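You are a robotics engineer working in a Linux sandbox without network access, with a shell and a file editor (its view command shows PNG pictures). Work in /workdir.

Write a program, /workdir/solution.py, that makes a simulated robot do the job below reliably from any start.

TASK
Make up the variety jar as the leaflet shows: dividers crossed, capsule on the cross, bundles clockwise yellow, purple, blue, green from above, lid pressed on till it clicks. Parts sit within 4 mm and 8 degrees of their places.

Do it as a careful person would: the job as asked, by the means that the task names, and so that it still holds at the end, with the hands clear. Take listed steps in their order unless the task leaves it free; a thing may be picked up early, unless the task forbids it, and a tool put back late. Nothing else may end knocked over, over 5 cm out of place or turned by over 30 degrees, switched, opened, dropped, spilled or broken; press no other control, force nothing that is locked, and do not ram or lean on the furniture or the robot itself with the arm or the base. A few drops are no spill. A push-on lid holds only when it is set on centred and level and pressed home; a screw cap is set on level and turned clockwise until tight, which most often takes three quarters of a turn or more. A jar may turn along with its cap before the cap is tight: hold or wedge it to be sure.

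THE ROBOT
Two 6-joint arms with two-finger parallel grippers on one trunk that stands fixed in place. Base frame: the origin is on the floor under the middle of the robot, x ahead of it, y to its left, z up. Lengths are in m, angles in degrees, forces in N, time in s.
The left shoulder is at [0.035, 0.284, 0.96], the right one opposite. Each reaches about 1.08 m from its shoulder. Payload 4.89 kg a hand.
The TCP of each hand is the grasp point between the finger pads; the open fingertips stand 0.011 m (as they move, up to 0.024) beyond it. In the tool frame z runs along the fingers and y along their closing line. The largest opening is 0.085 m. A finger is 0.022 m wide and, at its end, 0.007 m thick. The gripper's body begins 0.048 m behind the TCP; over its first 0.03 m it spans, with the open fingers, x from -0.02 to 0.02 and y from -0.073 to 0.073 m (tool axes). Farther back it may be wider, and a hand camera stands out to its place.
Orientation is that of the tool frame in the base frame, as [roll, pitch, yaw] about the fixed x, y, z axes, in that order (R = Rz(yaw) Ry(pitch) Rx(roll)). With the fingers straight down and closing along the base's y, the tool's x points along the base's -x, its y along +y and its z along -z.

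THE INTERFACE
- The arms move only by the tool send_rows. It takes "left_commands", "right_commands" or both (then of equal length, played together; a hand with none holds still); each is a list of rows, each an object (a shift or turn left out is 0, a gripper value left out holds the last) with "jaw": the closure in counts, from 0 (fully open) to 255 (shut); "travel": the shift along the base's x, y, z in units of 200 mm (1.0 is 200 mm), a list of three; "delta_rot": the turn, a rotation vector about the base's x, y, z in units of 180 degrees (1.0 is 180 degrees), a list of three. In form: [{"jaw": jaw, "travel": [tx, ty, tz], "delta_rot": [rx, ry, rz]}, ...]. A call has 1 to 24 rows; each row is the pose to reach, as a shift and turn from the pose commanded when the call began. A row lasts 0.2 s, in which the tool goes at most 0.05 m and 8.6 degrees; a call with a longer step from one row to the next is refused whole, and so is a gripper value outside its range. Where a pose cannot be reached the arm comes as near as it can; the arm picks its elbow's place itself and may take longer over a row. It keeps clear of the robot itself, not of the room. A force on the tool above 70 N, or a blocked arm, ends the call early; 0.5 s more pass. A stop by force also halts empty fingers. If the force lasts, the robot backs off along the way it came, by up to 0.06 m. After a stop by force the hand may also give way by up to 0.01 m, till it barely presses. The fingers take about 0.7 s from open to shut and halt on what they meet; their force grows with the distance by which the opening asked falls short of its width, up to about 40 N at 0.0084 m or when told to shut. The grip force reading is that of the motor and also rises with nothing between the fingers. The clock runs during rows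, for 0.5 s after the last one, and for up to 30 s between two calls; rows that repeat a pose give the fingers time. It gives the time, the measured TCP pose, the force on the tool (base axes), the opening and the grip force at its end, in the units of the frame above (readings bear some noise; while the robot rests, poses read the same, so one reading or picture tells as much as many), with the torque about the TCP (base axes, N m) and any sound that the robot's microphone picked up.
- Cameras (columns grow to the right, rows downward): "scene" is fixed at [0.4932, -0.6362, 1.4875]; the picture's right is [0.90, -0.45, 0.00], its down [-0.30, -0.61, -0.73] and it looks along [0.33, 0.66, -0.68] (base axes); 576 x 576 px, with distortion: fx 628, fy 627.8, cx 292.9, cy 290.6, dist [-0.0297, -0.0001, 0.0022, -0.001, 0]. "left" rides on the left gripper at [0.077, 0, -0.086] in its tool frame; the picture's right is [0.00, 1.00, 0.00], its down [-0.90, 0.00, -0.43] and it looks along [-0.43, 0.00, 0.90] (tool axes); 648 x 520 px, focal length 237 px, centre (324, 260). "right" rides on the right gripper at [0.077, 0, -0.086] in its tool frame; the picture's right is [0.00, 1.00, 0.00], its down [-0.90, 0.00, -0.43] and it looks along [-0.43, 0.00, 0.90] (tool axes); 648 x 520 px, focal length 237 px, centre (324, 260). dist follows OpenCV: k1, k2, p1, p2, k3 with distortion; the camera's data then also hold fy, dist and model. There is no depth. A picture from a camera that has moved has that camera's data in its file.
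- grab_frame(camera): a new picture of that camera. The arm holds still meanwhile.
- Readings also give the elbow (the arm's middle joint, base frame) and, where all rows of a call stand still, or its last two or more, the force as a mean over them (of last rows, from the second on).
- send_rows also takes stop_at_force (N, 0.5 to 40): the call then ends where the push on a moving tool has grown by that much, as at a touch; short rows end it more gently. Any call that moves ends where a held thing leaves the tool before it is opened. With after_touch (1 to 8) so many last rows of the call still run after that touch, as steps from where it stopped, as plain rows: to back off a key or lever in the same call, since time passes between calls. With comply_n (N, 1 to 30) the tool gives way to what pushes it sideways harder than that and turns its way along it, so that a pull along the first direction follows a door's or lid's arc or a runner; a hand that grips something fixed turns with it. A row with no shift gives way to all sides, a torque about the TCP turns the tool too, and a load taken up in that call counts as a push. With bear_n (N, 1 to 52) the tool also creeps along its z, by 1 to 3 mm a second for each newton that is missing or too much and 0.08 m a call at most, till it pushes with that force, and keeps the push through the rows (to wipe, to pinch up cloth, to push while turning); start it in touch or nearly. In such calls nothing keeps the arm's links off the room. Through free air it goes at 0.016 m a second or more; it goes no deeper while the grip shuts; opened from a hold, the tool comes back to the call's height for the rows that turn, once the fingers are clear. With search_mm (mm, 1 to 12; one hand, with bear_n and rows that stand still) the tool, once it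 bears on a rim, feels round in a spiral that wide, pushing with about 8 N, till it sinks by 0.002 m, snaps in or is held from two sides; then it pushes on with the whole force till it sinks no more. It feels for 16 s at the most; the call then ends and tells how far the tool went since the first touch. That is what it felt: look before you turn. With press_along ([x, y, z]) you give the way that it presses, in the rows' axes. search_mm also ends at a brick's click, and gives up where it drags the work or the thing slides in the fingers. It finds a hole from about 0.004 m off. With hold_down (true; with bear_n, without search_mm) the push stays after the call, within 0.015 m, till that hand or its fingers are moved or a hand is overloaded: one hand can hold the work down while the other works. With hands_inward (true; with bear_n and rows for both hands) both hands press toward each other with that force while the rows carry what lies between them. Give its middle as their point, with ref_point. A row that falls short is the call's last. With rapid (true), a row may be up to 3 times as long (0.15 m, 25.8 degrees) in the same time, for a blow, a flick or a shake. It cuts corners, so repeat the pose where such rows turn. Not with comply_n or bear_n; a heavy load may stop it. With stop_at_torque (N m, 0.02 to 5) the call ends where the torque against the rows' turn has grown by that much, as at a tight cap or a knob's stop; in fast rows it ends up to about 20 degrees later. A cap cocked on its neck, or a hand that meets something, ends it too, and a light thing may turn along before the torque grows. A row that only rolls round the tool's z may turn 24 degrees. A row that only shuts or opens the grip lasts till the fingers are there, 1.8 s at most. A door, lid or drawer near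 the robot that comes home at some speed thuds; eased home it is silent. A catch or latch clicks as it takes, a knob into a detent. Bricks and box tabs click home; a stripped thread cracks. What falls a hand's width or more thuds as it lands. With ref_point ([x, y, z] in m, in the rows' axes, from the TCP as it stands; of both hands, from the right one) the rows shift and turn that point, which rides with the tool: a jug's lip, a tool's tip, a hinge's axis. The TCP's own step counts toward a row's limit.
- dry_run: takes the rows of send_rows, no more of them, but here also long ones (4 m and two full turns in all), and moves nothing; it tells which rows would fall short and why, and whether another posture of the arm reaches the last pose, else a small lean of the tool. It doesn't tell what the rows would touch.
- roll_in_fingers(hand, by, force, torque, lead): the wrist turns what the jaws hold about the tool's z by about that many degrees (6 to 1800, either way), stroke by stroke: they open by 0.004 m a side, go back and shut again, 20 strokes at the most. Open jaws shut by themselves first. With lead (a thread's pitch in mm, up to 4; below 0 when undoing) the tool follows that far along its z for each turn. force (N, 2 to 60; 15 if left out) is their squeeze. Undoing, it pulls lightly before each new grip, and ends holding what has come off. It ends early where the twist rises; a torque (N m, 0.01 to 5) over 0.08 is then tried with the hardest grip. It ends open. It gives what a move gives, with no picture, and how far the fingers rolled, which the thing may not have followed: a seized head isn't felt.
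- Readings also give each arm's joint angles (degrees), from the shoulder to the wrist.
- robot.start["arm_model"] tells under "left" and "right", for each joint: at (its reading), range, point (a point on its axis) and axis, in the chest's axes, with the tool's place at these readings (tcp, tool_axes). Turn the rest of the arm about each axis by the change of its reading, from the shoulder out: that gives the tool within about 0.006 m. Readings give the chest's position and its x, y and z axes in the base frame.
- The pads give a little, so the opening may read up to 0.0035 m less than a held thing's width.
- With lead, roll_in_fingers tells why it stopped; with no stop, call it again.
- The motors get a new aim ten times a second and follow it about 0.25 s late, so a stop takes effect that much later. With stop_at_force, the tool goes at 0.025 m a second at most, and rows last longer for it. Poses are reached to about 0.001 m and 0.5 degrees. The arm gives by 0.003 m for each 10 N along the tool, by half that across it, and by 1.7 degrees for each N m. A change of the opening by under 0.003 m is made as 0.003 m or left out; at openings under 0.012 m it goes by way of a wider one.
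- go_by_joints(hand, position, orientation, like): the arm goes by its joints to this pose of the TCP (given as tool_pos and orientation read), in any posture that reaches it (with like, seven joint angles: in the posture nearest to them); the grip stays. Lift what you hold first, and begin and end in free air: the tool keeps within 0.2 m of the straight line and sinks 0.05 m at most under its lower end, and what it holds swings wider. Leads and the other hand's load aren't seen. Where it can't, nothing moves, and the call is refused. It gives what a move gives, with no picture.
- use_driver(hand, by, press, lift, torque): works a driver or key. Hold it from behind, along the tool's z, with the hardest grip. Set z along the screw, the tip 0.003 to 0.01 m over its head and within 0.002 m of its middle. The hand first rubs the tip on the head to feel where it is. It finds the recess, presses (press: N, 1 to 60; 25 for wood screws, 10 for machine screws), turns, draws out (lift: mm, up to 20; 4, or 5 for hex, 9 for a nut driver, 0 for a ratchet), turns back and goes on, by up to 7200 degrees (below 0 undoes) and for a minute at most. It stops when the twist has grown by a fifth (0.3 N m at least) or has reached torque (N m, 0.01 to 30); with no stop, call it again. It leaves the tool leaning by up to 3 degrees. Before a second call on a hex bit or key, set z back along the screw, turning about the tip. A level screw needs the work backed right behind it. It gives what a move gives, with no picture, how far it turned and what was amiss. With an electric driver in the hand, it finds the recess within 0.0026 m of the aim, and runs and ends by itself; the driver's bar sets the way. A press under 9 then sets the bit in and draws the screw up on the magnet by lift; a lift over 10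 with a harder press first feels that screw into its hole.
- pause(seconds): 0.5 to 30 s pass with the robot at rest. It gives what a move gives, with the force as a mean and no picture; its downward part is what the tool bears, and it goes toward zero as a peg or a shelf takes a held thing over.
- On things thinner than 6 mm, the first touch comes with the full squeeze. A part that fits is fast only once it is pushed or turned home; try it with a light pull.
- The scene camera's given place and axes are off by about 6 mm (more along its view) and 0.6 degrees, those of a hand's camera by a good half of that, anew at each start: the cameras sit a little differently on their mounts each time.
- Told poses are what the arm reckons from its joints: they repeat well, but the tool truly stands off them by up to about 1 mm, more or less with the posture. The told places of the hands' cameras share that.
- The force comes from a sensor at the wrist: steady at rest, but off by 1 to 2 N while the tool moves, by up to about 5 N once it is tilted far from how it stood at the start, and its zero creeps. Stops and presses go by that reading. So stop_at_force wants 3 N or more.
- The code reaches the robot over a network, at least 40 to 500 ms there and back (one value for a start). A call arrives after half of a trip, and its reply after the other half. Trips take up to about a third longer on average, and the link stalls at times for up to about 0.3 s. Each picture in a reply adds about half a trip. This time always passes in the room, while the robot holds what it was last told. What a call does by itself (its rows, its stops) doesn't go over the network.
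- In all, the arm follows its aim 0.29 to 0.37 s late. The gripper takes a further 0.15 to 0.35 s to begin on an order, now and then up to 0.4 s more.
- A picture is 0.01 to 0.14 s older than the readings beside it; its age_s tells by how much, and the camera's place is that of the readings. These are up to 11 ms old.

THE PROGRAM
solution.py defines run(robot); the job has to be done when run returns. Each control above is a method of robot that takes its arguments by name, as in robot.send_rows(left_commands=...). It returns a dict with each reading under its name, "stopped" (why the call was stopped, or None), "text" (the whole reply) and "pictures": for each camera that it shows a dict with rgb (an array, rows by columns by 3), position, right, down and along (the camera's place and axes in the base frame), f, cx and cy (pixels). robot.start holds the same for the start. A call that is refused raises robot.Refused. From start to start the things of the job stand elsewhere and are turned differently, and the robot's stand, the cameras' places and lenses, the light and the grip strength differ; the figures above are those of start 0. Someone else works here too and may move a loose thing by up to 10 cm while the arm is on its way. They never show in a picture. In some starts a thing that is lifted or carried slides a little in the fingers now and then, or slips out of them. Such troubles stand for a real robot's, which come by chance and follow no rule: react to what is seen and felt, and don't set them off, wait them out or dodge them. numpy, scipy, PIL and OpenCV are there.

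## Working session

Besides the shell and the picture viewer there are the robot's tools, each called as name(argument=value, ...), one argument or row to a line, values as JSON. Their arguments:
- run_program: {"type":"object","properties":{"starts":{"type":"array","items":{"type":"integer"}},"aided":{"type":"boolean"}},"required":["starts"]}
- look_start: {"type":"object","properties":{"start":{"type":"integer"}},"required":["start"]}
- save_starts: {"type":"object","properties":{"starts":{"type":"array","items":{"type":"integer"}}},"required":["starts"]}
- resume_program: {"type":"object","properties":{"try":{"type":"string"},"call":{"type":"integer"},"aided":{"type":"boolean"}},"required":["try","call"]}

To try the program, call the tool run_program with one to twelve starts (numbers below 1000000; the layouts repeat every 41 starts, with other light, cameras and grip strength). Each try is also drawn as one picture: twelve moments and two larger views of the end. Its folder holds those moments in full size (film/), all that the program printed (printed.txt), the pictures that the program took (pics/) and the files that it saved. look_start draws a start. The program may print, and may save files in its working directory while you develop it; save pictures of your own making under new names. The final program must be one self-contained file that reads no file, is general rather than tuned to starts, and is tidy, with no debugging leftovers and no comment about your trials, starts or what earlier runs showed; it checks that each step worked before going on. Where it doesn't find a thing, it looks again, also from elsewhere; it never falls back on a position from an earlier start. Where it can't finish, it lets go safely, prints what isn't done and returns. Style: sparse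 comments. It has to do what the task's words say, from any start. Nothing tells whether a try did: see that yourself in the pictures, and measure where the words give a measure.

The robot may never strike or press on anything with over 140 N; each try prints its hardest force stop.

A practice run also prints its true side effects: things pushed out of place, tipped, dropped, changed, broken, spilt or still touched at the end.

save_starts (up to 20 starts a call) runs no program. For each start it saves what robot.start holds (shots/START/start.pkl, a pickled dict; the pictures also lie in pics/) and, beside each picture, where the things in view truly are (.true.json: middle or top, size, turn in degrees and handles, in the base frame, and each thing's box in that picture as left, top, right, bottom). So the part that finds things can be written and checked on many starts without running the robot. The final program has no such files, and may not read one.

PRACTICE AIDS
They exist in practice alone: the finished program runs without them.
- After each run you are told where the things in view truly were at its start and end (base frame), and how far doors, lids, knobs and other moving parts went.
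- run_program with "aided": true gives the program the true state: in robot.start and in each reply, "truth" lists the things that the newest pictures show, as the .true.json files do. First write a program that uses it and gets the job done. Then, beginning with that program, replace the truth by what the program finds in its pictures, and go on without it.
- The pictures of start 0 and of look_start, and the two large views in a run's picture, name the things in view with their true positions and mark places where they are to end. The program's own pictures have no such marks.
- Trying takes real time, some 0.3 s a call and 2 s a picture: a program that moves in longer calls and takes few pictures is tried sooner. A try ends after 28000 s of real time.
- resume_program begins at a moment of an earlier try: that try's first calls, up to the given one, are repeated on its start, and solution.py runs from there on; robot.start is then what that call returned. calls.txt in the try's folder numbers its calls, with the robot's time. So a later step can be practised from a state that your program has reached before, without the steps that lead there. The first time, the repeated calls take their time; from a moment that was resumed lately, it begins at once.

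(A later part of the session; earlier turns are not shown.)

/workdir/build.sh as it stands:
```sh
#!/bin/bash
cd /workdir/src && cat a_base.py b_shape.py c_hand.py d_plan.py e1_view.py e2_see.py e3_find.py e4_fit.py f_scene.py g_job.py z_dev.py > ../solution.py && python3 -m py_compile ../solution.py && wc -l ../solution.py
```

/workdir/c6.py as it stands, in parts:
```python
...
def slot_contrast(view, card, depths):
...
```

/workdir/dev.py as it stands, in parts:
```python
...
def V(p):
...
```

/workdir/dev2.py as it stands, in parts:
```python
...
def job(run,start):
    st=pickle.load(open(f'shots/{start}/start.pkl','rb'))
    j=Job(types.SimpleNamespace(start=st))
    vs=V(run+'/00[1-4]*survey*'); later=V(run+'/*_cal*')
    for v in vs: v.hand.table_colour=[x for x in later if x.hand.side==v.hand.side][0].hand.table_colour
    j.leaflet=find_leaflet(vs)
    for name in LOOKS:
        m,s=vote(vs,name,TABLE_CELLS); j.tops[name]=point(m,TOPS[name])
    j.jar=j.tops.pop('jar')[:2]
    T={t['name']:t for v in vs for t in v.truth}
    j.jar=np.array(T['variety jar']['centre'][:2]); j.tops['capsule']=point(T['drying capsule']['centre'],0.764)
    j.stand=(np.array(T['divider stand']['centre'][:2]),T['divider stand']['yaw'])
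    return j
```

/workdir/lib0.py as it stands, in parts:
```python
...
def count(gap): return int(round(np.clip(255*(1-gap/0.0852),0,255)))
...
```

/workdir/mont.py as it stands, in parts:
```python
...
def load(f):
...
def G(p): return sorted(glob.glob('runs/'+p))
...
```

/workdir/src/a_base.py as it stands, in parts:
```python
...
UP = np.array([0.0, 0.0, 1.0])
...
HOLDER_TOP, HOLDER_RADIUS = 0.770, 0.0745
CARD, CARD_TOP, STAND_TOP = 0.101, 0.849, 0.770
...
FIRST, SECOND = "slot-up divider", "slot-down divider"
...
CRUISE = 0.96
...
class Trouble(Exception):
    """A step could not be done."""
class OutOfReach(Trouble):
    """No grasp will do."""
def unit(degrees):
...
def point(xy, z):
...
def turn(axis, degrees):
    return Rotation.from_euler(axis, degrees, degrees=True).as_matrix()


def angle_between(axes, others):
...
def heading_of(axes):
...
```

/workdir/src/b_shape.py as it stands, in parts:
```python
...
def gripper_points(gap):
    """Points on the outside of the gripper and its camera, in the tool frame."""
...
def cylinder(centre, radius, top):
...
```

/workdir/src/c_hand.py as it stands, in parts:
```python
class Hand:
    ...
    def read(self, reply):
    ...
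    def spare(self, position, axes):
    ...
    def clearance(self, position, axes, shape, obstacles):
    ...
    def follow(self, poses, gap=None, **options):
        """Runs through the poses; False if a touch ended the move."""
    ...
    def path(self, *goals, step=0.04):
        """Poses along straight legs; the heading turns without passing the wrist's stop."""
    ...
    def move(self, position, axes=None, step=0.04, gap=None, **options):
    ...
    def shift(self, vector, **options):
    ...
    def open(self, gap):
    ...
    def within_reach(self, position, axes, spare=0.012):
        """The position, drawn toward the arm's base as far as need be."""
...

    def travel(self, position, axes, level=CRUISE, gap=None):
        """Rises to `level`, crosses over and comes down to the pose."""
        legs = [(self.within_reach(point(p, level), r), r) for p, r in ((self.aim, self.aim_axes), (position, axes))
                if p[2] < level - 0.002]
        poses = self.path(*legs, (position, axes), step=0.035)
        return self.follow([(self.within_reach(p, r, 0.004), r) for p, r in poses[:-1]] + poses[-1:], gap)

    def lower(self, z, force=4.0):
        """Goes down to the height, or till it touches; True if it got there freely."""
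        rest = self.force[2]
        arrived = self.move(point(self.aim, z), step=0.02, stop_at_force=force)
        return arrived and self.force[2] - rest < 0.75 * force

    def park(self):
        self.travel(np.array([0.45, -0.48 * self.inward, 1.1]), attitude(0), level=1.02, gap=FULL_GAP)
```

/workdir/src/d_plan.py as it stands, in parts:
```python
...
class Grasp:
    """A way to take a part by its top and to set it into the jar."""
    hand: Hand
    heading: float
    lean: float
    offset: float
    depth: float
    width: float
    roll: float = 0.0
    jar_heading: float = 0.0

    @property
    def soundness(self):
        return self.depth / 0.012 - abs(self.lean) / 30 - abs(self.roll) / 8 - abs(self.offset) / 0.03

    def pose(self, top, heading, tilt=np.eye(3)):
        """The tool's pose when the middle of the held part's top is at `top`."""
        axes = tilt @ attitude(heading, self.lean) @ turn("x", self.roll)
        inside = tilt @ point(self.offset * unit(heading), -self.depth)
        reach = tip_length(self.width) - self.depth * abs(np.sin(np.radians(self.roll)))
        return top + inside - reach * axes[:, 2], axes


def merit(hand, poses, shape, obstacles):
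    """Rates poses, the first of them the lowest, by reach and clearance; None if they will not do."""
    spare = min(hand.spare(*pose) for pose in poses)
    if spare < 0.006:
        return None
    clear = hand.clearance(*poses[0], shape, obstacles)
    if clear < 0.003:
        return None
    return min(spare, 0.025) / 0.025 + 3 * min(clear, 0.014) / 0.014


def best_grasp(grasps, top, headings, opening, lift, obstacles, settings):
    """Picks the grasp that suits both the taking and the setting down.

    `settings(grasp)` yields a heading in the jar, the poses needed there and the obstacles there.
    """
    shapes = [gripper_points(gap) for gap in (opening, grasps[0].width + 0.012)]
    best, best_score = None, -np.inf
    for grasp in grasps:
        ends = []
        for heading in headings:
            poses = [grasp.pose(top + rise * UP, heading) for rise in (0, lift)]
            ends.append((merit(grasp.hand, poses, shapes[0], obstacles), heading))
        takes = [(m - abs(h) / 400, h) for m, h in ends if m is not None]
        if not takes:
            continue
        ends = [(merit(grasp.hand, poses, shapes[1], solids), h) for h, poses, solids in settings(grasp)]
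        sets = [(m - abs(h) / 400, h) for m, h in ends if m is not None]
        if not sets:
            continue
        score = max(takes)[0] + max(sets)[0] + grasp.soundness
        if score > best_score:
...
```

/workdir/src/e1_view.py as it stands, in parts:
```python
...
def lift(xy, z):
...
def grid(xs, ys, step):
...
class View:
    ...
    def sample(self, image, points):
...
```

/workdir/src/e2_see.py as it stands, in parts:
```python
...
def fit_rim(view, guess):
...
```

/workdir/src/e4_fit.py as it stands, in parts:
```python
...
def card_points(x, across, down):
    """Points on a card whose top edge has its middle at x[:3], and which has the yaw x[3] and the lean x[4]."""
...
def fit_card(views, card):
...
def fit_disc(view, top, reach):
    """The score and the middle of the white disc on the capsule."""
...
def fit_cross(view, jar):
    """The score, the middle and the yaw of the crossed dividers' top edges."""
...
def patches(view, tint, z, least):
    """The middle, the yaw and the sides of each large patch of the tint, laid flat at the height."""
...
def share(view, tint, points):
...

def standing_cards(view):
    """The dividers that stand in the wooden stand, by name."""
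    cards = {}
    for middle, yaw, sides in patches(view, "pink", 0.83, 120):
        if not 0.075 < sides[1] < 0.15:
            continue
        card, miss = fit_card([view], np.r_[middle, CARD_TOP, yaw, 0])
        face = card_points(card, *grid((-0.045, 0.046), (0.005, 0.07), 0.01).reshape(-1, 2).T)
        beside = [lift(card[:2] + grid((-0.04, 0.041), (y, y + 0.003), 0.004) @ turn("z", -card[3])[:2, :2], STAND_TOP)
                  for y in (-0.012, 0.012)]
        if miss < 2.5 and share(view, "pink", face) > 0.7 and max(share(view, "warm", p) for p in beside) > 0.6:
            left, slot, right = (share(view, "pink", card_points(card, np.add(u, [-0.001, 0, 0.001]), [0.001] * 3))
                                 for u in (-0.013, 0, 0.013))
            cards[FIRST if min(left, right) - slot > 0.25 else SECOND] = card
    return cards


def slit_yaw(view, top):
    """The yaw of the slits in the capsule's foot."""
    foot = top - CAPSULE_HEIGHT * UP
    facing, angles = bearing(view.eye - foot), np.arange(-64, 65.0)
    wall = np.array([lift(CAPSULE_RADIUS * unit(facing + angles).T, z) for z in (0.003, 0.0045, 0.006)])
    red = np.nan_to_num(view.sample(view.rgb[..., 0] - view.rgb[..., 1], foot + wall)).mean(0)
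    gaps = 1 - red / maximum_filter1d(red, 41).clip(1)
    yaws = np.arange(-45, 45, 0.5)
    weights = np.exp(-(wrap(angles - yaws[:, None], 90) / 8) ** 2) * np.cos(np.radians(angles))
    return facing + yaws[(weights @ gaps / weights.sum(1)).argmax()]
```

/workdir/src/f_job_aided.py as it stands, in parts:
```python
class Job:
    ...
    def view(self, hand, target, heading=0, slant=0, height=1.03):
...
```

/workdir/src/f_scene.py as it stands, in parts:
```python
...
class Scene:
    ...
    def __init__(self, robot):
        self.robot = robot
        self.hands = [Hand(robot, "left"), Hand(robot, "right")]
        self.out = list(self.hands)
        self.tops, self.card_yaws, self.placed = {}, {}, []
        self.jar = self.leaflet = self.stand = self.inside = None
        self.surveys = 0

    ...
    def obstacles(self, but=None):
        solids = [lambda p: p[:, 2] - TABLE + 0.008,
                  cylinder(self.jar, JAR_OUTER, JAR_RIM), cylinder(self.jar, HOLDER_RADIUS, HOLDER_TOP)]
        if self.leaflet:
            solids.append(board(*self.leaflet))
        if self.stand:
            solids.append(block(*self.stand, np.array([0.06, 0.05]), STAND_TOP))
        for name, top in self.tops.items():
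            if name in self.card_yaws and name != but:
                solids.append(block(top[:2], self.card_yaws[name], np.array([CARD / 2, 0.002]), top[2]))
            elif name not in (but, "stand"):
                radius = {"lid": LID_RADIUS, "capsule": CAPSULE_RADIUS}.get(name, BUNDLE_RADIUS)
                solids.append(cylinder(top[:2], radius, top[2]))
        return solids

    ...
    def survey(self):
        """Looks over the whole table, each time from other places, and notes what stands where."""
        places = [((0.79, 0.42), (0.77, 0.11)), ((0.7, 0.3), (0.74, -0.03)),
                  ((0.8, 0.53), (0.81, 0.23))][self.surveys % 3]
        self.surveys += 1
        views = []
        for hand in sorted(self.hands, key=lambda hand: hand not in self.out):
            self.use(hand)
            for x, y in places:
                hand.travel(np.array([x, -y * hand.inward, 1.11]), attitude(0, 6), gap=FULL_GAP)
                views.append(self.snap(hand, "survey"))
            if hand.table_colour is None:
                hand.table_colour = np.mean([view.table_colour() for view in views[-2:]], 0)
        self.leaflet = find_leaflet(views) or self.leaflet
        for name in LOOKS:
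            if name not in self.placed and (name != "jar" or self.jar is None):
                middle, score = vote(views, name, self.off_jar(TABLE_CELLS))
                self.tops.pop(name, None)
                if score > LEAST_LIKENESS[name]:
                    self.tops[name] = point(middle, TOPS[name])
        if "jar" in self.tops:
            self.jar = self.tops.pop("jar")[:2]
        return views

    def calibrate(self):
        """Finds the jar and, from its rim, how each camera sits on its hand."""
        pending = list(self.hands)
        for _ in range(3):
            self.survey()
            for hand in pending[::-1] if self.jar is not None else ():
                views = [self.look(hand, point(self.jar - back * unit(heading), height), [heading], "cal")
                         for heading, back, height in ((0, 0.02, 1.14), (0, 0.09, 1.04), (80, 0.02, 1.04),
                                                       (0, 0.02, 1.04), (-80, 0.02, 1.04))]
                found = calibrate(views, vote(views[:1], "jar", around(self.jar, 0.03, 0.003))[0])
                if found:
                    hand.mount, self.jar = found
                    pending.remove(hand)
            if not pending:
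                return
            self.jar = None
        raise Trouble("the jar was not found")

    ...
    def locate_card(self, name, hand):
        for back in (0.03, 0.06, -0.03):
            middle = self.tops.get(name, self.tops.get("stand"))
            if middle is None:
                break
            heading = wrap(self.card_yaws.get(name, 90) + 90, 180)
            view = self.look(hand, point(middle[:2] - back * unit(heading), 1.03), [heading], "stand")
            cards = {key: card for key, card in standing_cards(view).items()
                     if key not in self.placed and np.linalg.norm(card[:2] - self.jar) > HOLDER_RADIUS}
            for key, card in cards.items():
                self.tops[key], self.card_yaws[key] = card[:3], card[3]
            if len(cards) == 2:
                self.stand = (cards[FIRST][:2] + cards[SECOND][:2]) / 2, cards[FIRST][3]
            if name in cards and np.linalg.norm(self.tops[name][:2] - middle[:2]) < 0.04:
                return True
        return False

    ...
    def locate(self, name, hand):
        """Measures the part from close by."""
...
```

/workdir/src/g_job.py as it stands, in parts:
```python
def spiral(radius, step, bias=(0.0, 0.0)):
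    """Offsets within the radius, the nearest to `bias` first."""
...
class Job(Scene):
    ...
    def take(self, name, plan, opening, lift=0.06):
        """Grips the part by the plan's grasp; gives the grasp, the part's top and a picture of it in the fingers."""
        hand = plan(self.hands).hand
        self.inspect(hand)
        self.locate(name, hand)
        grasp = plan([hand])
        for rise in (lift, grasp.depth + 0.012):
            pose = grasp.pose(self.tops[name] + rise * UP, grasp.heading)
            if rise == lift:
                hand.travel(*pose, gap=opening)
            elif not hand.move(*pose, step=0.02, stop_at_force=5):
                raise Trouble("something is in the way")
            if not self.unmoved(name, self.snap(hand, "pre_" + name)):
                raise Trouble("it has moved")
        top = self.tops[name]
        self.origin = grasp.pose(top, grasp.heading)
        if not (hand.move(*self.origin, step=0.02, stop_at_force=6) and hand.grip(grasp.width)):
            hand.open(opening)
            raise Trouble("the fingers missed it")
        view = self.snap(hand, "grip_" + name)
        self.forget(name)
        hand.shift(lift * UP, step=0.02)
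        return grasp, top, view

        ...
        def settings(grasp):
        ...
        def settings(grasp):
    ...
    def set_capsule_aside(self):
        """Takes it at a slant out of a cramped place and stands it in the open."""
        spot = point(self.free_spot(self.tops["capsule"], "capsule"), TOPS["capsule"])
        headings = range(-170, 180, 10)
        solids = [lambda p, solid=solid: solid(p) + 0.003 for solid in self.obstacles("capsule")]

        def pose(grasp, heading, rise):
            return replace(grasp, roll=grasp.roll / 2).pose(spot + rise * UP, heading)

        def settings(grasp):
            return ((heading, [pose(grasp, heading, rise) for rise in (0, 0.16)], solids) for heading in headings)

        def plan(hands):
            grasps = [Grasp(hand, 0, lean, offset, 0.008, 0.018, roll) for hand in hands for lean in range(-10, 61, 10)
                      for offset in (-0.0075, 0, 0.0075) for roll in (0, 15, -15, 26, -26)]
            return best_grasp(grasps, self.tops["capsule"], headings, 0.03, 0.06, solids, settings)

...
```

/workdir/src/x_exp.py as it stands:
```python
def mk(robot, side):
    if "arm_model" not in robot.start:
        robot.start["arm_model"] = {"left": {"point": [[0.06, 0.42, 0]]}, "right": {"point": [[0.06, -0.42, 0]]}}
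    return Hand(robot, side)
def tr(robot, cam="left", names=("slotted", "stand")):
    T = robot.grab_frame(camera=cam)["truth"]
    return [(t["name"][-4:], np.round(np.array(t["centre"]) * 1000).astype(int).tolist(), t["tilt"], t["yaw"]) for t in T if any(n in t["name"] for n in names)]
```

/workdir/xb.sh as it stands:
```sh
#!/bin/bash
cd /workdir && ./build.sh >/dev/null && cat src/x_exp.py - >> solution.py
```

```bash
cd /workdir && python3 - <<'EOF'
def sub(p,a,b,n=1):
    s=open(p).read(); assert s.count(a)>=1,(p,a); open(p,'w').write(s.replace(a,b) if n==0 else s.replace(a,b,n))
p='src/e4_fit.py'
s=open(p).read()
a=s.index("def standing_cards("); b=s.index("def slit_yaw(")
s=s[:a]+'''def slot_contrast(view, card, low, high):
    """How much the card's middle differs from its face, between these distances from its top edge."""
    across, down = np.meshgrid(np.linspace(-0.009, 0.009, 19), np.linspace(low, high, 6))
    spots = card_points(card, across.ravel(), down.ravel()).reshape(6, 19, 3)
    profile = np.array([view.sample(np.log(view.rgb[..., k] + 8), spots).mean(0) for k in range(3)]).T
    return np.linalg.norm(profile[7:12] - np.r_[profile[:3], profile[-3:]].mean(0), axis=1).max()


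def standing_cards(view):
    """The dividers that stand in the wooden stand and show a face, by name."""
    cards = {}
    for middle, yaw, sides in patches(view, "pink", 0.83, 120):
        if not 0.075 < sides[1] < 0.15:
            continue
        card, miss = fit_card([view], np.r_[middle, CARD_TOP, yaw, 0])
        face = card_points(card, *grid((-0.045, 0.046), (0.005, 0.07), 0.01).reshape(-1, 2).T)
        beside = [lift(card[:2] + grid((-0.04, 0.041), (y, y + 0.003), 0.004) @ turn("z", -card[3])[:2, :2], STAND_TOP)
                  for y in (-0.012, 0.012)]
        if (miss < 2 and share(view, "pink", face) > 0.8 and max(share(view, "warm", p) for p in beside) > 0.7
                and 0.025 < abs((view.eye - card[:3])[:2] @ unit(card[3] + 90)) < 0.17):
            slot_up = slot_contrast(view, card, 0, 0.02) > 0.65 * slot_contrast(view, card, 0.055, 0.072)
            cards[FIRST if slot_up else SECOND] = card
    return cards


'''+s[b:]
open(p,'w').write(s)
p='src/f_scene.py'
sub(p,"for back in (0.03, 0.06, -0.03):","for back in (0.06, 0.11, -0.06):")
sub(p,"if name in cards and np.linalg.norm(self.tops[name][:2] - middle[:2]) < 0.04:","if name in cards and np.linalg.norm(self.tops[name][:2] - middle[:2]) < 0.07:")
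sub(p,"cylinder(self.jar, HOLDER_RADIUS, HOLDER_TOP)]","cylinder(self.holder, HOLDER_RADIUS, HOLDER_TOP)]")
sub(p,"self.jar = self.leaflet","self.jar = self.holder = self.leaflet")
sub(p,"""            self.jar = self.tops.pop("jar")[:2]""","""            self.jar = self.holder = self.tops.pop("jar")[:2]""")
sub(p,"""                    hand.mount, self.jar = found
""","""                    hand.mount, self.jar = found
                    self.holder = self.jar
""")
EOF
cat >> src/x_exp.py <<'EOF'

def revive(robot, d, placed, hand=None):
    """A Job as it stood in an earlier try."""
    import glob, pickle, types
    st = pickle.load(open(f"/workdir/shots/{int(d.split('start')[1]) % 41}/start.pkl", "rb"))
    robot.start.setdefault("arm_model", st["arm_model"])
    job = Job(robot)
    recs = [pickle.load(open(f, "rb")) for f in sorted(glob.glob(f"/workdir/runs/{d}/*.pkl"))]
    for r in recs:
        h = job.hands[r["side"] == "right"]
        if r["mount"].any(): h.mount = r["mount"]
        if r["tc"] is not None: h.table_colour = r["tc"]
    job.jar = job.holder = np.array([t for r in recs for t in r["truth"] if "variety" in t["name"]][0]["centre"][:2])
    job.placed = list(placed)
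    return job
EOF
./xb.sh <<'EOF'
import os
print(os.path.exists('/workdir/shots/11/start.pkl'))
def run(robot):
    job=revive(robot,'030_start11',[FIRST,SECOND])
    job.survey()
    job.locate('capsule',job.hands[1])
    _g=Grasp.soundness.fget
    Grasp.soundness=property(lambda s:_g(s)+10*(abs(s.roll)>20))
    try: job.set_capsule_aside()
    except Trouble as t: print(t)
    print(tr(robot,'right',('caps',)))
EOF
grep -n grab runs/030_start11/calls.txt | sed -n 27,32p; ls runs/030_start11/*.pkl | sed -n 27,32p
```

```text
66:66 132.0 s grab_frame
69:69 135.9 s grab_frame
72:72 141.2 s grab_frame
88:88 167.6 s grab_frame
91:91 178.2 s grab_frame
93:93 211.7 s grab_frame
runs/030_start11/027_left_pre_slot-down.pkl
runs/030_start11/028_left_grip_slot-down.pkl
runs/030_start11/029_left_over.pkl
runs/030_start11/030_left_inside.pkl
runs/030_start11/031_right_top_capsule.pkl
runs/030_start11/032_right_inside.pkl
```

resume_program(
  try="030_start11",
  call=88,
  aided=true,
)

```text
start 11: the program ran to its end; ended at 273 s after 27 calls; force stops 0; side effects: gj capsule is still touched; gj capsule does not stay where it was left; picture: runs/031_start11/film.png
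truly, at the start (base frame, m): slotted divider middle [0.812, 0.202, 0.798], turned -78.0 degrees; slotted divider middle [0.87, 0.214, 0.798], turned -78.0 degrees; drying capsule middle [0.88, -0.022, 0.752], turned 135.0 degrees; small bundle middle [0.773, -0.306, 0.799], turned -101.0 degrees; small bundle middle [0.677, -0.222, 0.799], turned -89.0 degrees; small bundle middle [0.683, -0.312, 0.799], turned -77.0 degrees; small bundle middle [0.767, -0.216, 0.799], turned -65.0 degrees; knobbed copper lid middle [0.761, 0.369, 0.757], turned 121.0 degrees; bundle tray middle [0.725, -0.264, 0.748], turned -86.0 degrees
truly, at the end (base frame, m): slotted divider middle [0.776, -0.021, 0.8], turned 90.0 degrees; slotted divider middle [0.776, -0.021, 0.8], turned 0.0 degrees; drying capsule middle [0.812, 0.139, 0.782], turned 70.0 degrees; small bundle middle [0.773, -0.306, 0.799], turned -101.0 degrees; small bundle middle [0.677, -0.222, 0.799], turned -89.0 degrees; small bundle middle [0.683, -0.312, 0.799], turned -77.0 degrees; small bundle middle [0.767, -0.216, 0.799], turned -65.0 degrees; knobbed copper lid middle [0.761, 0.369, 0.757], turned 121.0 degrees; divider stand middle [0.836, 0.207, 0.755], turned -77.0 degrees; variety jar middle [0.775, -0.02, 0.817], turned -90.0 degrees; leaflet middle [1.072, 0.036, 0.873], turned -76.0 degrees; bundle tray middle [0.725, -0.264, 0.748], turned -86.0 degrees
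True
right 20 0 -26 0 0.0185; the arm fell short
[('sule', [812, 139, 782], 6, 70.0)]
```

```bash
cd /workdir && tail -8 runs/031_start11/calls.txt; ./xb.sh <<'EOF'
_L=LOG
def LOG(hand, reply, pose, options):
    if np.linalg.norm(hand.position-pose[0])>0.004 or angle_between(hand.axes,pose[1])>2: print(hand.position,pose[0], round(angle_between(hand.axes,pose[1]),1), heading_of(pose[1]), pose[1][:,2],hand.spare(*pose), hand.force, reply['right_joint angles'], reply['text'][-300:].replace('\n',' '))
def run(robot):
    job=revive(robot,'030_start11',[FIRST,SECOND])
    job.survey()
    job.locate('capsule',job.hands[1])
    _g=Grasp.soundness.fget
    Grasp.soundness=property(lambda s:_g(s)+10*(abs(s.roll)>20))
    try: job.set_capsule_aside()
    except Trouble as t: print(t)
    print(tr(robot,'right',('caps',)))
EOF
```

```text
108 263.1 s send_rows
109 263.2 s grab_frame
110 264.9 s send_rows
111 266.4 s send_rows
112 266.5 s grab_frame
113 268.0 s send_rows
114 272.6 s send_rows
115 272.7 s grab_frame
```

resume_program(
  try="030_start11",
  call=88,
  aided=true,
)

```text
start 11: the program ran to its end; ended at 262 s after 27 calls; force stops 0; side effects: gj capsule is still touched; picture: runs/032_start11/film.png
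truly, at the start (base frame, m): slotted divider middle [0.812, 0.202, 0.798], turned -78.0 degrees; slotted divider middle [0.87, 0.214, 0.798], turned -78.0 degrees; drying capsule middle [0.88, -0.022, 0.752], turned 135.0 degrees; small bundle middle [0.773, -0.306, 0.799], turned -101.0 degrees; small bundle middle [0.677, -0.222, 0.799], turned -89.0 degrees; small bundle middle [0.683, -0.312, 0.799], turned -77.0 degrees; small bundle middle [0.767, -0.216, 0.799], turned -65.0 degrees; knobbed copper lid middle [0.761, 0.369, 0.757], turned 121.0 degrees; bundle tray middle [0.725, -0.264, 0.748], turned -86.0 degrees
truly, at the end (base frame, m): slotted divider middle [0.776, -0.021, 0.8], turned 90.0 degrees; slotted divider middle [0.776, -0.021, 0.8], turned 0.0 degrees; drying capsule middle [0.812, 0.139, 0.782], turned 72.0 degrees; small bundle middle [0.773, -0.306, 0.799], turned -101.0 degrees; small bundle middle [0.677, -0.222, 0.799], turned -89.0 degrees; small bundle middle [0.683, -0.312, 0.799], turned -77.0 degrees; small bundle middle [0.767, -0.216, 0.799], turned -65.0 degrees; knobbed copper lid middle [0.761, 0.369, 0.757], turned 121.0 degrees; divider stand middle [0.836, 0.207, 0.755], turned -77.0 degrees; variety jar middle [0.775, -0.02, 0.817], turned -90.0 degrees; leaflet middle [1.072, 0.036, 0.873], turned -76.0 degrees; bundle tray middle [0.725, -0.264, 0.748], turned -86.0 degrees
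[ 0.883 -0.03   0.834] [ 0.883 -0.032  0.838] 0.2 20.0 [-0.15   0.412 -0.899] 0.01330228309743986 [-0.8 -0.4 -0.8] [10.2, 73.0, 0.0, 20.5, 88.6, 64.5, -11.1] 185 right_grasp_force: 38.3 right_joint angles: [10.2, 73.0, 0.0, 20.5, 88.6, 64.5, -11.1] right_elbow: [0.4589, -0.341, 1.084] right joints allow a turn about the tool's z of: [180.0, -160.0] chest position: [-0.0, -0.0, 0.9599] chest axes: [[1.0, 0.0, -0.0001], [0.0, 1.0, 0.0], [0.0001, 0.0, 1.0]]
right 20 0 -26 0 0.0185; [0.808 0.136 0.808] [0.806 0.137 0.793] 0.7 -50.0 [ 0.172  0.145 -0.974] 0.04683948142527017 [-1.7 -4.2 23.9] [27.6, 66.8, 0.0, 39.1, 119.3, 87.2, 78.1] sp_force: 37.5 right_joint angles: [27.6, 66.8, 0.0, 39.1, 119.3, 87.2, 78.1] right_elbow: [0.4029, -0.2331, 1.127] right joints allow a turn about the tool's z of: [90.0, -250.0] chest position: [-0.0006, -0.0001, 0.9599] chest axes: [[1.0, 0.0, 0.0005], [0.0, 1.0, 0.0002], [-0.0005, -0.0002, 1.0]]
the arm fell short
[('sule', [812, 139, 782], 10, 71.0)]
```

```bash
cd /workdir && python3 - <<'EOF'
p='src/c_hand.py'
s=open(p).read()
a=s.index("    def travel("); b=s.index("    def lower(")
s=s[:a]+'''    def travel(self, position, axes, level=CRUISE, gap=None):
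        """Rises to `level`, crosses over and comes gently down to the pose."""
        descends = position[2] < level - 0.002
        above = self.within_reach(point(position, level), axes) if descends else position
        rise = [(self.within_reach(point(self.aim, level), self.aim_axes), self.aim_axes)]
        poses = self.path(*rise * (self.aim[2] < level - 0.002), (above, axes), step=0.035)
        self.follow([(self.within_reach(p, r, 0.004), r) for p, r in poses[:-1]] + poses[-1:], gap)
        if descends:
            self.approach(position, axes, 8)

    def approach(self, position, axes, force):
        if not self.move(position, axes, step=0.02, stop_at_force=force):
            raise Trouble("something is in the way")

'''+s[b:]
s=s.replace("*rise * (self.aim[2] < level - 0.002)","*(rise if self.aim[2] < level - 0.002 else ())")
open(p,'w').write(s)
p='src/g_job.py'
s=open(p).read()
s=s.replace('''            elif not hand.move(*pose, step=0.02, stop_at_force=5):
                raise Trouble("something is in the way")
''','''            else:
                hand.approach(*pose, 5)
''')
open(p,'w').write(s)
EOF
sed -i "s/j.jar=np.array(T/j.jar=j.holder=np.array(T/" dev2.py
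cat > c4.py <<'EOF'
from dev2 import *
from multiprocessing import Pool
j=job('027_start19',19); j.jar=j.jar+[0.002,-0.001]
shape=gripper_points(0.03)
solids=j.obstacles('capsule'); h=j.hands[0]; cap=j.tops['capsule']
def f(roll):
  out=[]
  for lean in range(-10,31,5):
    for hd in range(-175,181,5):
      for off in (-0.0075,0.0075):
          p,R=Grasp(h,0,lean,off,0.008,0.018,roll).pose(cap,hd)
          sp=min(h.spare(p,R),h.spare(p+0.06*UP,R))
          if sp>0.002:
                pts=p+shape@R.T; c=np.array([s(pts) for s in solids[0:4]]); k=np.unravel_index(c.argmin(),c.shape)
                out.append((round(float(c.min())*1000,1),roll,lean,hd,off,round(float(sp)*1000),int(k[0]),(shape[k[1]]*1000).round().tolist()))
  return sorted(out,reverse=True)[:4]
with Pool(2) as P:
    for o in P.map(f,[26,-26,30,-30]): print(*o,sep='\n')
EOF
time python3 c4.py
```

```text
(-1.2, 26, 5, -20, 0.0075, 10, 1, [79.0, -17.0, -78.0])
(-2.5, 26, 10, -20, 0.0075, 32, 1, [20.0, -66.0, -76.0])
(-3.3, 26, 10, -25, 0.0075, 21, 1, [20.0, -66.0, -76.0])
(-3.6, 26, 10, -30, 0.0075, 10, 1, [20.0, -66.0, -76.0])
(2.4, -26, 15, -165, -0.0075, 5, 1, [-62.0, 18.0, -84.0])
(-1.4, -26, 15, -160, -0.0075, 17, 1, [-62.0, 6.0, -84.0])
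(-2.5, -26, 20, -155, -0.0075, 14, 2, [-14.0, -28.0, 16.0])
(-3.3, -26, -10, 155, -0.0075, 21, 1, [-20.0, 66.0, -76.0])
(3.7, 30, 5, -20, 0.0075, 8, 2, [14.0, -28.0, 16.0])
(-0.0, 30, 10, -30, 0.0075, 4, 1, [18.0, -66.0, -64.0])
(-0.4, 30, 10, -25, 0.0075, 17, 1, [20.0, -66.0, -76.0])
(-0.8, 30, 10, -20, 0.0075, 29, 1, [20.0, -66.0, -76.0])
(1.8, -30, 15, -165, -0.0075, 16, 2, [-14.0, -28.0, 16.0])
(-0.0, -30, -10, 150, -0.0075, 4, 1, [-18.0, 66.0, -64.0])
(-0.4, -30, -10, 155, -0.0075, 17, 1, [-20.0, 66.0, -76.0])
(-0.9, -30, 20, -160, -0.0075, 13, 2, [-14.0, -28.0, 16.0])
real	0m19.288s
user	0m19.031s
sys	0m2.673s
```

```bash
cd /workdir && python3 - <<'EOF'
def sub(p,a,b,n=1):
    s=open(p).read(); assert s.count(a)>=1,(p,a); open(p,'w').write(s.replace(a,b) if n==0 else s.replace(a,b,n))
p='src/d_plan.py'
s=open(p).read()
a=s.index("def merit(")
s=s[:a]+'''def merit(hand, poses, shape, obstacles):
    """Rates poses, the first of them the lowest, by reach and clearance: 4 at best, -inf if they will not do."""
    spare = min(hand.spare(*pose) for pose in poses)
    clear = hand.clearance(*poses[0], shape, obstacles) if spare > 0.006 else 0
    return min(spare, 0.025) / 0.025 + 3 * min(clear, 0.014) / 0.014 if clear > 0.003 else -np.inf


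def best_grasp(grasps, top, headings, opening, rise, obstacles, settings):
    """Picks the grasp that suits both the taking and the setting down.

    `settings(grasp)` yields a heading at the goal, the poses needed there and the obstacles there.
    """
    wide, narrow = (gripper_points(gap) for gap in (opening, grasps[0].width + 0.012))
    best, best_score = None, -np.inf
    for grasp in sorted(grasps, key=lambda grasp: -grasp.soundness):
        if grasp.soundness + 8 < best_score:
            break
        takes = [(h, grasp.pose(top, h)) for h in headings]
        taking, heading = max((merit(grasp.hand, [(p, r), (p + rise * UP, r)], wide, obstacles) - abs(h) / 400, h)
                              for h, (p, r) in takes)
        if grasp.soundness + taking + 4 > best_score:
            setting, goal = max((merit(grasp.hand, poses, narrow, solids) - abs(h) / 400, h)
                                for h, poses, solids in settings(grasp))
            if grasp.soundness + taking + setting > best_score:
                best, best_score = replace(grasp, heading=heading, goal_heading=goal), grasp.soundness + taking + setting
    if best is None:
        raise OutOfReach("no grasp reaches it")
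    return best


'''
s=s.replace("jar_heading","goal_heading")
open(p,'w').write(s)
p='src/g_job.py'
sub(p,"jar_heading","goal_heading",0)
sub(p,'''        headings = range(-170, 180, 10)
''','')
sub(p,'''            return ((heading, [pose(grasp, heading, rise) for rise in (0, 0.16)], solids) for heading in headings)
''','''            for heading in range(-150, 151, 30):
                yield heading, [pose(grasp, heading, rise) for rise in (0, 0.16)], solids
''')
sub(p,"range(-10, 61, 10)","range(-10, 56, 5)")
sub(p,"(0, 15, -15, 26, -26)","(0, 15, -15, 29, -29)")
sub(p,'''self.tops["capsule"], headings, 0.03, 0.06''','''self.tops["capsule"], range(-175, 180, 5), 0.03, 0.06''')
p='src/a_base.py'
sub(p,'''    return Rotation.from_euler(axis, degrees, degrees=True).as_matrix()
''','''    (cos, sin), matrix = unit(degrees), np.eye(3)
    i, j = {"x": (1, 2), "y": (2, 0), "z": (0, 1)}[axis]
    matrix[[i, i, j, j], [i, j, i, j]] = cos, -sin, sin, cos
    return matrix
''')
EOF
./build.sh
```

```text
1270 ../solution.py
```

run_program(
  starts=[19,42,44,48,49,56],
  aided=true,
)

```text
start 19: the program ran to its end; ended at 553 s after 252 calls; force stops 0; side effects: none; picture: runs/033_start19/film.png
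truly, at the start (base frame, m): slotted divider middle [0.832, 0.372, 0.798], turned -111.0 degrees; slotted divider middle [0.888, 0.351, 0.798], turned -111.0 degrees; drying capsule middle [0.914, 0.074, 0.752], turned 32.0 degrees; small bundle middle [0.935, -0.319, 0.799], turned -73.0 degrees; small bundle middle [0.811, -0.291, 0.799], turned -61.0 degrees; small bundle middle [0.859, -0.367, 0.799], turned -49.0 degrees; small bundle middle [0.887, -0.243, 0.799], turned -37.0 degrees; knobbed copper lid middle [0.694, 0.284, 0.757], turned 155.0 degrees; divider stand middle [0.86, 0.361, 0.755], turned -111.0 degrees; variety jar middle [0.825, 0.08, 0.817], turned -90.0 degrees
truly, at the end (base frame, m): slotted divider middle [0.825, 0.08, 0.8], turned -91.0 degrees; slotted divider middle [0.825, 0.079, 0.8], turned 179.0 degrees; small bundle middle [0.804, 0.102, 0.805], turned -76.0 degrees; small bundle middle [0.802, 0.056, 0.805], turned -55.0 degrees; small bundle middle [0.845, 0.059, 0.805], turned -30.0 degrees; small bundle middle [0.849, 0.099, 0.805], turned -2.0 degrees; knobbed copper lid middle [0.825, 0.079, 0.894], turned 154.0 degrees
   ! left stopped in row 3 (left hand): the held thing left the tool; the commanded pose is now the measured one [0.878 0.355 0.894] 0.0 t 139.1
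slot-down divider: it slipped out of the fingers
mesh 3; left -20 5 29 0.0075 0.018; peck 0 [0. 0.] slide 1 sunk 10.2; -5.4; lid [0. 0.] 12 -6.9;

start 42: the program ran to its end; ended at 507 s after 221 calls; force stops 0; side effects: none; picture: runs/033_start42/film.png
truly, at the start (base frame, m): slotted divider middle [0.718, 0.231, 0.798], turned -83.0 degrees; slotted divider middle [0.777, 0.238, 0.798], turned -83.0 degrees; drying capsule middle [0.903, 0.146, 0.752], turned 129.0 degrees; small bundle middle [0.906, -0.332, 0.799], turned -100.0 degrees; small bundle middle [0.808, -0.25, 0.799], turned -88.0 degrees; small bundle middle [0.816, -0.34, 0.799], turned -76.0 degrees; small bundle middle [0.898, -0.243, 0.799], turned -64.0 degrees; knobbed copper lid middle [0.766, 0.54, 0.757], turned -173.0 degrees; variety jar middle [0.775, 0.08, 0.817], turned -90.0 degrees; divider stand middle [0.747, 0.234, 0.755], turned -83.0 degrees
truly, at the end (base frame, m): slotted divider middle [0.776, 0.08, 0.8], turned 89.0 degrees; slotted divider middle [0.775, 0.08, 0.8], turned -1.0 degrees; small bundle middle [0.754, 0.105, 0.805], turned -73.0 degrees; small bundle middle [0.753, 0.058, 0.805], turned -87.0 degrees; small bundle middle [0.798, 0.058, 0.805], turned -82.0 degrees; knobbed copper lid middle [0.775, 0.08, 0.894], turned -173.0 degrees
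mesh 4; peck 0 [0. 0.] slide 2 sunk 9.8; 1.3; lid [0. 0.] 12 0.1;

start 44: the program ran to its end; ended at 478 s after 250 calls; force stops 0; side effects: none; picture: runs/033_start44/film.png
truly, at the start (base frame, m): slotted divider middle [0.69, 0.347, 0.798], turned -120.0 degrees; slotted divider middle [0.742, 0.317, 0.798], turned -120.0 degrees; drying capsule middle [0.922, -0.037, 0.752], turned -6.0 degrees; small bundle middle [0.932, -0.347, 0.799], turned -95.0 degrees; small bundle middle [0.828, -0.273, 0.799], turned -83.0 degrees; small bundle middle [0.843, -0.362, 0.799], turned -71.0 degrees; small bundle middle [0.917, -0.258, 0.799], turned -59.0 degrees; knobbed copper lid middle [0.914, 0.413, 0.757], turned 89.0 degrees; divider stand middle [0.716, 0.332, 0.755], turned -120.0 degrees; variety jar middle [0.775, 0.03, 0.817], turned -90.0 degrees; bundle tray middle [0.88, -0.31, 0.748], turned -80.0 degrees
truly, at the end (base frame, m): slotted divider middle [0.777, 0.029, 0.8], turned -88.0 degrees; slotted divider middle [0.776, 0.029, 0.8], turned -179.0 degrees; small bundle middle [0.755, 0.054, 0.805], turned -101.0 degrees; small bundle middle [0.755, 0.005, 0.805], turned -75.0 degrees; small bundle middle [0.799, 0.008, 0.805], turned -83.0 degrees; knobbed copper lid middle [0.775, 0.029, 0.894], turned 89.0 degrees
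mesh 4; capsule: it has moved
capsule: it is not where it was
peck 0 [0. 0.] slide 1 sunk 10.3; 1.6; lid [0. 0.] 12 -0.2;

start 48: the program ran to its end; ended at 442 s after 226 calls; force stops 0; side effects: none; picture: runs/033_start48/film.png
truly, at the start (base frame, m): slotted divider middle [0.644, 0.191, 0.798], turned -81.0 degrees; slotted divider middle [0.703, 0.201, 0.798], turned -81.0 degrees; drying capsule middle [0.822, 0.018, 0.752], turned 58.0 degrees; small bundle middle [0.758, -0.349, 0.799], turned -137.0 degrees; small bundle middle [0.73, -0.225, 0.799], turned -125.0 degrees; small bundle middle [0.682, -0.301, 0.799], turned -113.0 degrees; small bundle middle [0.806, -0.273, 0.799], turned -101.0 degrees; knobbed copper lid middle [0.936, 0.346, 0.757], turned 93.0 degrees; bundle tray middle [0.744, -0.287, 0.748], turned -122.0 degrees; divider stand middle [0.674, 0.196, 0.755], turned -81.0 degrees
truly, at the end (base frame, m): slotted divider middle [0.774, -0.072, 0.8], turned 90.0 degrees; slotted divider middle [0.774, -0.072, 0.8], turned 0.0 degrees; small bundle middle [0.751, -0.05, 0.805], turned -138.0 degrees; small bundle middle [0.752, -0.094, 0.805], turned -120.0 degrees; small bundle middle [0.796, -0.094, 0.805], turned -114.0 degrees; small bundle middle [0.795, -0.047, 0.805], turned -101.0 degrees; knobbed copper lid middle [0.774, -0.071, 0.894], turned 93.0 degrees
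mesh 3; peck 0 [0. 0.] slide 1 sunk 10.4; 1.1; lid [0. 0.] 12 0.1;

start 49: the program ran to its end; ended at 439 s after 231 calls; force stops 0; side effects: none; picture: runs/033_start49/film.png
truly, at the start (base frame, m): slotted divider middle [0.774, 0.302, 0.798], turned -88.0 degrees; slotted divider middle [0.834, 0.305, 0.798], turned -88.0 degrees; drying capsule middle [0.702, -0.038, 0.752], turned -155.0 degrees; small bundle middle [0.75, -0.27, 0.799], turned -98.0 degrees; small bundle middle [0.651, -0.191, 0.799], turned -86.0 degrees; small bundle middle [0.661, -0.28, 0.799], turned -74.0 degrees; small bundle middle [0.74, -0.18, 0.799], turned -62.0 degrees; knobbed copper lid middle [0.668, 0.331, 0.757], turned 90.0 degrees; bundle tray middle [0.701, -0.23, 0.748], turned -83.0 degrees; variety jar middle [0.775, 0.08, 0.817], turned -90.0 degrees; divider stand middle [0.804, 0.304, 0.755], turned -88.0 degrees
truly, at the end (base frame, m): slotted divider middle [0.776, 0.08, 0.8], turned 90.0 degrees; slotted divider middle [0.776, 0.08, 0.8], turned 0.0 degrees; small bundle middle [0.755, 0.103, 0.805], turned -75.0 degrees; small bundle middle [0.754, 0.058, 0.805], turned -84.0 degrees; small bundle middle [0.798, 0.059, 0.805], turned -81.0 degrees; knobbed copper lid middle [0.776, 0.08, 0.894], turned 90.0 degrees
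mesh 5; peck 0 [0. 0.] slide 1 sunk 10.3; 1.7; lid [0. 0.] 12 0.6;

start 56: the program ran to its end; ended at 695 s after 394 calls; force stops 0; side effects: none; picture: runs/033_start56/film.png
truly, at the start (base frame, m): slotted divider middle [0.861, 0.347, 0.798], turned -107.0 degrees; slotted divider middle [0.918, 0.33, 0.798], turned -107.0 degrees; drying capsule middle [0.79, 0.291, 0.752], turned -118.0 degrees; small bundle middle [0.859, -0.254, 0.799], turned -108.0 degrees; small bundle middle [0.773, -0.159, 0.799], turned -96.0 degrees; small bundle middle [0.769, -0.249, 0.799], turned -84.0 degrees; small bundle middle [0.863, -0.164, 0.799], turned -72.0 degrees; knobbed copper lid middle [0.827, 0.658, 0.757], turned 15.0 degrees; bundle tray middle [0.816, -0.207, 0.748], turned -93.0 degrees; variety jar middle [0.775, 0.13, 0.817], turned -90.0 degrees
truly, at the end (base frame, m): slotted divider middle [0.774, 0.129, 0.8], turned -95.0 degrees; slotted divider middle [0.774, 0.13, 0.8], turned 176.0 degrees; small bundle middle [0.755, 0.152, 0.805], turned -75.0 degrees; small bundle middle [0.75, 0.109, 0.805], turned -71.0 degrees; small bundle middle [0.794, 0.103, 0.805], turned -76.0 degrees; knobbed copper lid middle [0.775, 0.129, 0.894], turned 7.0 degrees
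mesh 12; peck -4 [0. 0.] slide 2 sunk 10.3;    ! left stopped in row 7 (left hand): the held thing left the tool; the commanded pose is now the measured one [0.817 0.565 0.961] 0.0 t 619.8
   heard thud 619.8
lid: it slipped out of the fingers
1.5; lid [0. 0.] 12 -0.4;
```

```bash
cd /workdir && cat > tl.py <<'EOF'
from dev import *
def tl(d,keys=('slotted','variety','capsule'),lo=0,hi=999):
    last={}
    for f in G(d+'/*.pkl')[lo:hi]:
        r=pickle.load(open(f,'rb')); out=[]
        for t in r['truth']:
            if any(k in t['name'] for k in keys):
                s='%s%s y%.0f t%d'%(t['name'][:4]+('U' if t['tilt']<90 else 'D'),np.round(np.array(t['centre'])*1000).astype(int),t['yaw'],t['tilt'])
                if s not in last: out.append(s); last[s]=1
        if out: print(f.split('/')[-1][:-4],*out,sep=' | ')
if __name__=='__main__': tl(sys.argv[1],tuple(sys.argv[2].split(',')) if len(sys.argv)>2 else ('slotted','variety','capsule'))
EOF
python3 tl.py 033_start56; python3 - <<'EOF'
from dev import *
vs=V('033_start56/*near_capsule*')
for v in vs:
    c=[t for t in v.truth if 'capsule' in t['name']][0]; top=point(c['centre'],c['foot_top_z'][1]); sc,m=fit_disc(v,top,0.003)
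    print(heading_of(v.tool_axes),c['yaw'],slit_yaw(v,point(m,top[2])),(m-top[:2])*1000)
ins=[v for v in V('033_start56/*inside*') if v.f<vs[0].f][-1]
print(fit_cross(ins,fit_rim(ins,np.array([.775,.13]))))
EOF
```

```text
001_left_survey | slotU[861 347 798] y-107 t2 | slotD[918 330 798] y-107 t178 | dryiU[790 291 752] y-118 t0 | variU[775 130 817] y-90 t0
021_left_grip_slot-up | slotU[860 347 798] y-107 t1 | slotD[916 330 798] y-107 t178
022_left_over | slotU[764 130 962] y-90 t12 | slotD[912 332 798] y-107 t178
023_left_inside | slotU[771 130 799] y-90 t13
027_left_grip_slot-down | slotD[911 332 798] y-107 t180
028_left_over | slotD[776 130 958] y180 t180
029_left_inside | slotU[774 130 800] y-90 t0 | slotD[774 130 800] y-180 t180
035_left_near_capsule | dryiU[775 130 879] y-96 t0
036_left_near_capsule | slotU[774 130 800] y-95 t0 | slotD[774 130 800] y175 t180 | dryiU[774 129 879] y-94 t0
037_left_near_capsule | slotU[775 130 800] y-95 t0 | dryiU[775 130 878] y-93 t1 | variU[775 129 817] y-90 t0
038_left_inside | dryiU[775 130 854] y-95 t0
051_right_inside | slotD[775 130 800] y175 t180
079_left_inside | slotU[774 129 800] y-95 t0 | slotD[774 130 800] y176 t180 | dryiU[774 130 854] y-94 t0
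24.0 -96.0 -183.65150227682952 [-0.6 -0.2]
26.900087266506915 -94.0 -182.76516608742645 [-0.7  0.4]
29.7000872665069 -93.0 -181.44372479078925 [-1.  -0.3]
(np.float32(0.45925367), array([0.77, 0.13]), np.float64(0.0))
```

```bash
cd /workdir && cat > cn.sh <<'EOF'
#!/bin/bash
# call number of the n-th saved picture
grep grab_frame runs/$1/calls.txt | sed -n "$2p"
EOF
chmod +x cn.sh; ./cn.sh 033_start56 35; ./xb.sh <<'EOF'
def run(robot):
    job=revive(robot,'033_start56',[FIRST,SECOND]); hand=job.hands[0]; hand.held=0.018
    p0=hand.position.copy(); R=turn('z',3.65)@hand.axes
    for offset in spiral(0.0025, 0.0011)[:9]:
        position=p0+point(offset,-0.016+0.002)
        hand.move(position+0.0025*UP,R)
        hand.lower(position[2]-0.011,4)
        print(offset*1000,'%.1f'%((position[2]-hand.position[2])*1000),hand.force,tr(robot,'left',('slotted','caps')))
        hand.shift(0.0025*UP)
EOF
```

```text
121 239.1 s grab_frame
```

resume_program(
  try="033_start56",
  call=121,
  aided=true,
)

```text
start 56: the program ran to its end; ended at 274 s after 36 calls; force stops 0; side effects: gj capsule is still touched; picture: runs/034_start56/film.png
truly, at the start (base frame, m): slotted divider middle [0.861, 0.347, 0.798], turned -107.0 degrees; slotted divider middle [0.918, 0.33, 0.798], turned -107.0 degrees; drying capsule middle [0.79, 0.291, 0.752], turned -118.0 degrees; small bundle middle [0.859, -0.254, 0.799], turned -108.0 degrees; small bundle middle [0.773, -0.159, 0.799], turned -96.0 degrees; small bundle middle [0.769, -0.249, 0.799], turned -84.0 degrees; small bundle middle [0.863, -0.164, 0.799], turned -72.0 degrees; knobbed copper lid middle [0.827, 0.658, 0.757], turned 15.0 degrees; bundle tray middle [0.816, -0.207, 0.748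], turned -93.0 degrees; variety jar middle [0.775, 0.13, 0.817], turned -90.0 degrees
truly, at the end (base frame, m): slotted divider middle [0.774, 0.131, 0.8], turned -92.0 degrees; slotted divider middle [0.774, 0.131, 0.8], turned 177.0 degrees; drying capsule middle [0.775, 0.131, 0.865], turned -93.0 degrees; small bundle middle [0.859, -0.254, 0.799], turned -108.0 degrees; small bundle middle [0.773, -0.159, 0.799], turned -96.0 degrees; small bundle middle [0.769, -0.249, 0.799], turned -84.0 degrees; small bundle middle [0.863, -0.164, 0.799], turned -72.0 degrees; knobbed copper lid middle [0.827, 0.658, 0.757], turned 15.0 degrees; variety jar middle [0.775, 0.13, 0.817], turned -90.0 degrees; divider stand middle [0.884, 0.34, 0.755], turned -107.0 degrees; leaflet middle [1.087, 0.068, 0.873], turned -88.0 degrees; bundle tray middle [0.816, -0.207, 0.748], turned -93.0 degrees
[0. 0.] 2.8 [0.7 0.3 1.1] [('ider', [774, 130, 800], 0, -90.0), ('ider', [774, 130, 800], 180, -180.0), ('sule', [776, 130, 863], 0, -93.0)]
[-1.1  0. ] 4.8 [ 0.3 -0.2  0.4] [('ider', [774, 130, 800], 0, -90.0), ('ider', [774, 130, 800], 180, 179.0), ('sule', [773, 130, 861], 0, -93.0)]
[ 0.  -1.1] 2.8 [ 0.4 -0.1  1.1] [('ider', [774, 130, 800], 0, -91.0), ('ider', [774, 130, 800], 180, 179.0), ('sule', [776, 128, 863], 0, -93.0)]
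[0.  1.1] 3.0 [0.4 0.3 0.8] [('ider', [774, 130, 800], 0, -91.0), ('ider', [774, 130, 800], 180, 179.0), ('sule', [776, 131, 863], 0, -93.0)]
[1.1 0. ] 3.0 [0.2 0.6 1.5] [('ider', [774, 130, 800], 0, -91.0), ('ider', [774, 130, 800], 180, 179.0), ('sule', [776, 130, 863], 0, -93.0)]
[-1.1 -1.1] 2.8 [0.3 0.5 1.5] [('ider', [774, 130, 800], 0, -91.0), ('ider', [775, 130, 800], 180, 179.0), ('sule', [774, 128, 863], 0, -93.0)]
[-1.1  1.1] 5.2 [ 0.2 -0.3 -0.4] [('ider', [774, 131, 800], 0, -92.0), ('ider', [774, 131, 800], 179, 177.0), ('sule', [773, 131, 860], 0, -93.0)]
[ 1.1 -1.1] 2.9 [ 0.2 -0.2  0.6] [('ider', [774, 131, 800], 0, -92.0), ('ider', [774, 131, 800], 179, 177.0), ('sule', [777, 128, 863], 0, -93.0)]
[1.1 1.1] 2.8 [0.4 0.5 1.2] [('ider', [774, 131, 800], 0, -92.0), ('ider', [774, 131, 800], 180, 177.0), ('sule', [777, 131, 863], 0, -93.0)]
```

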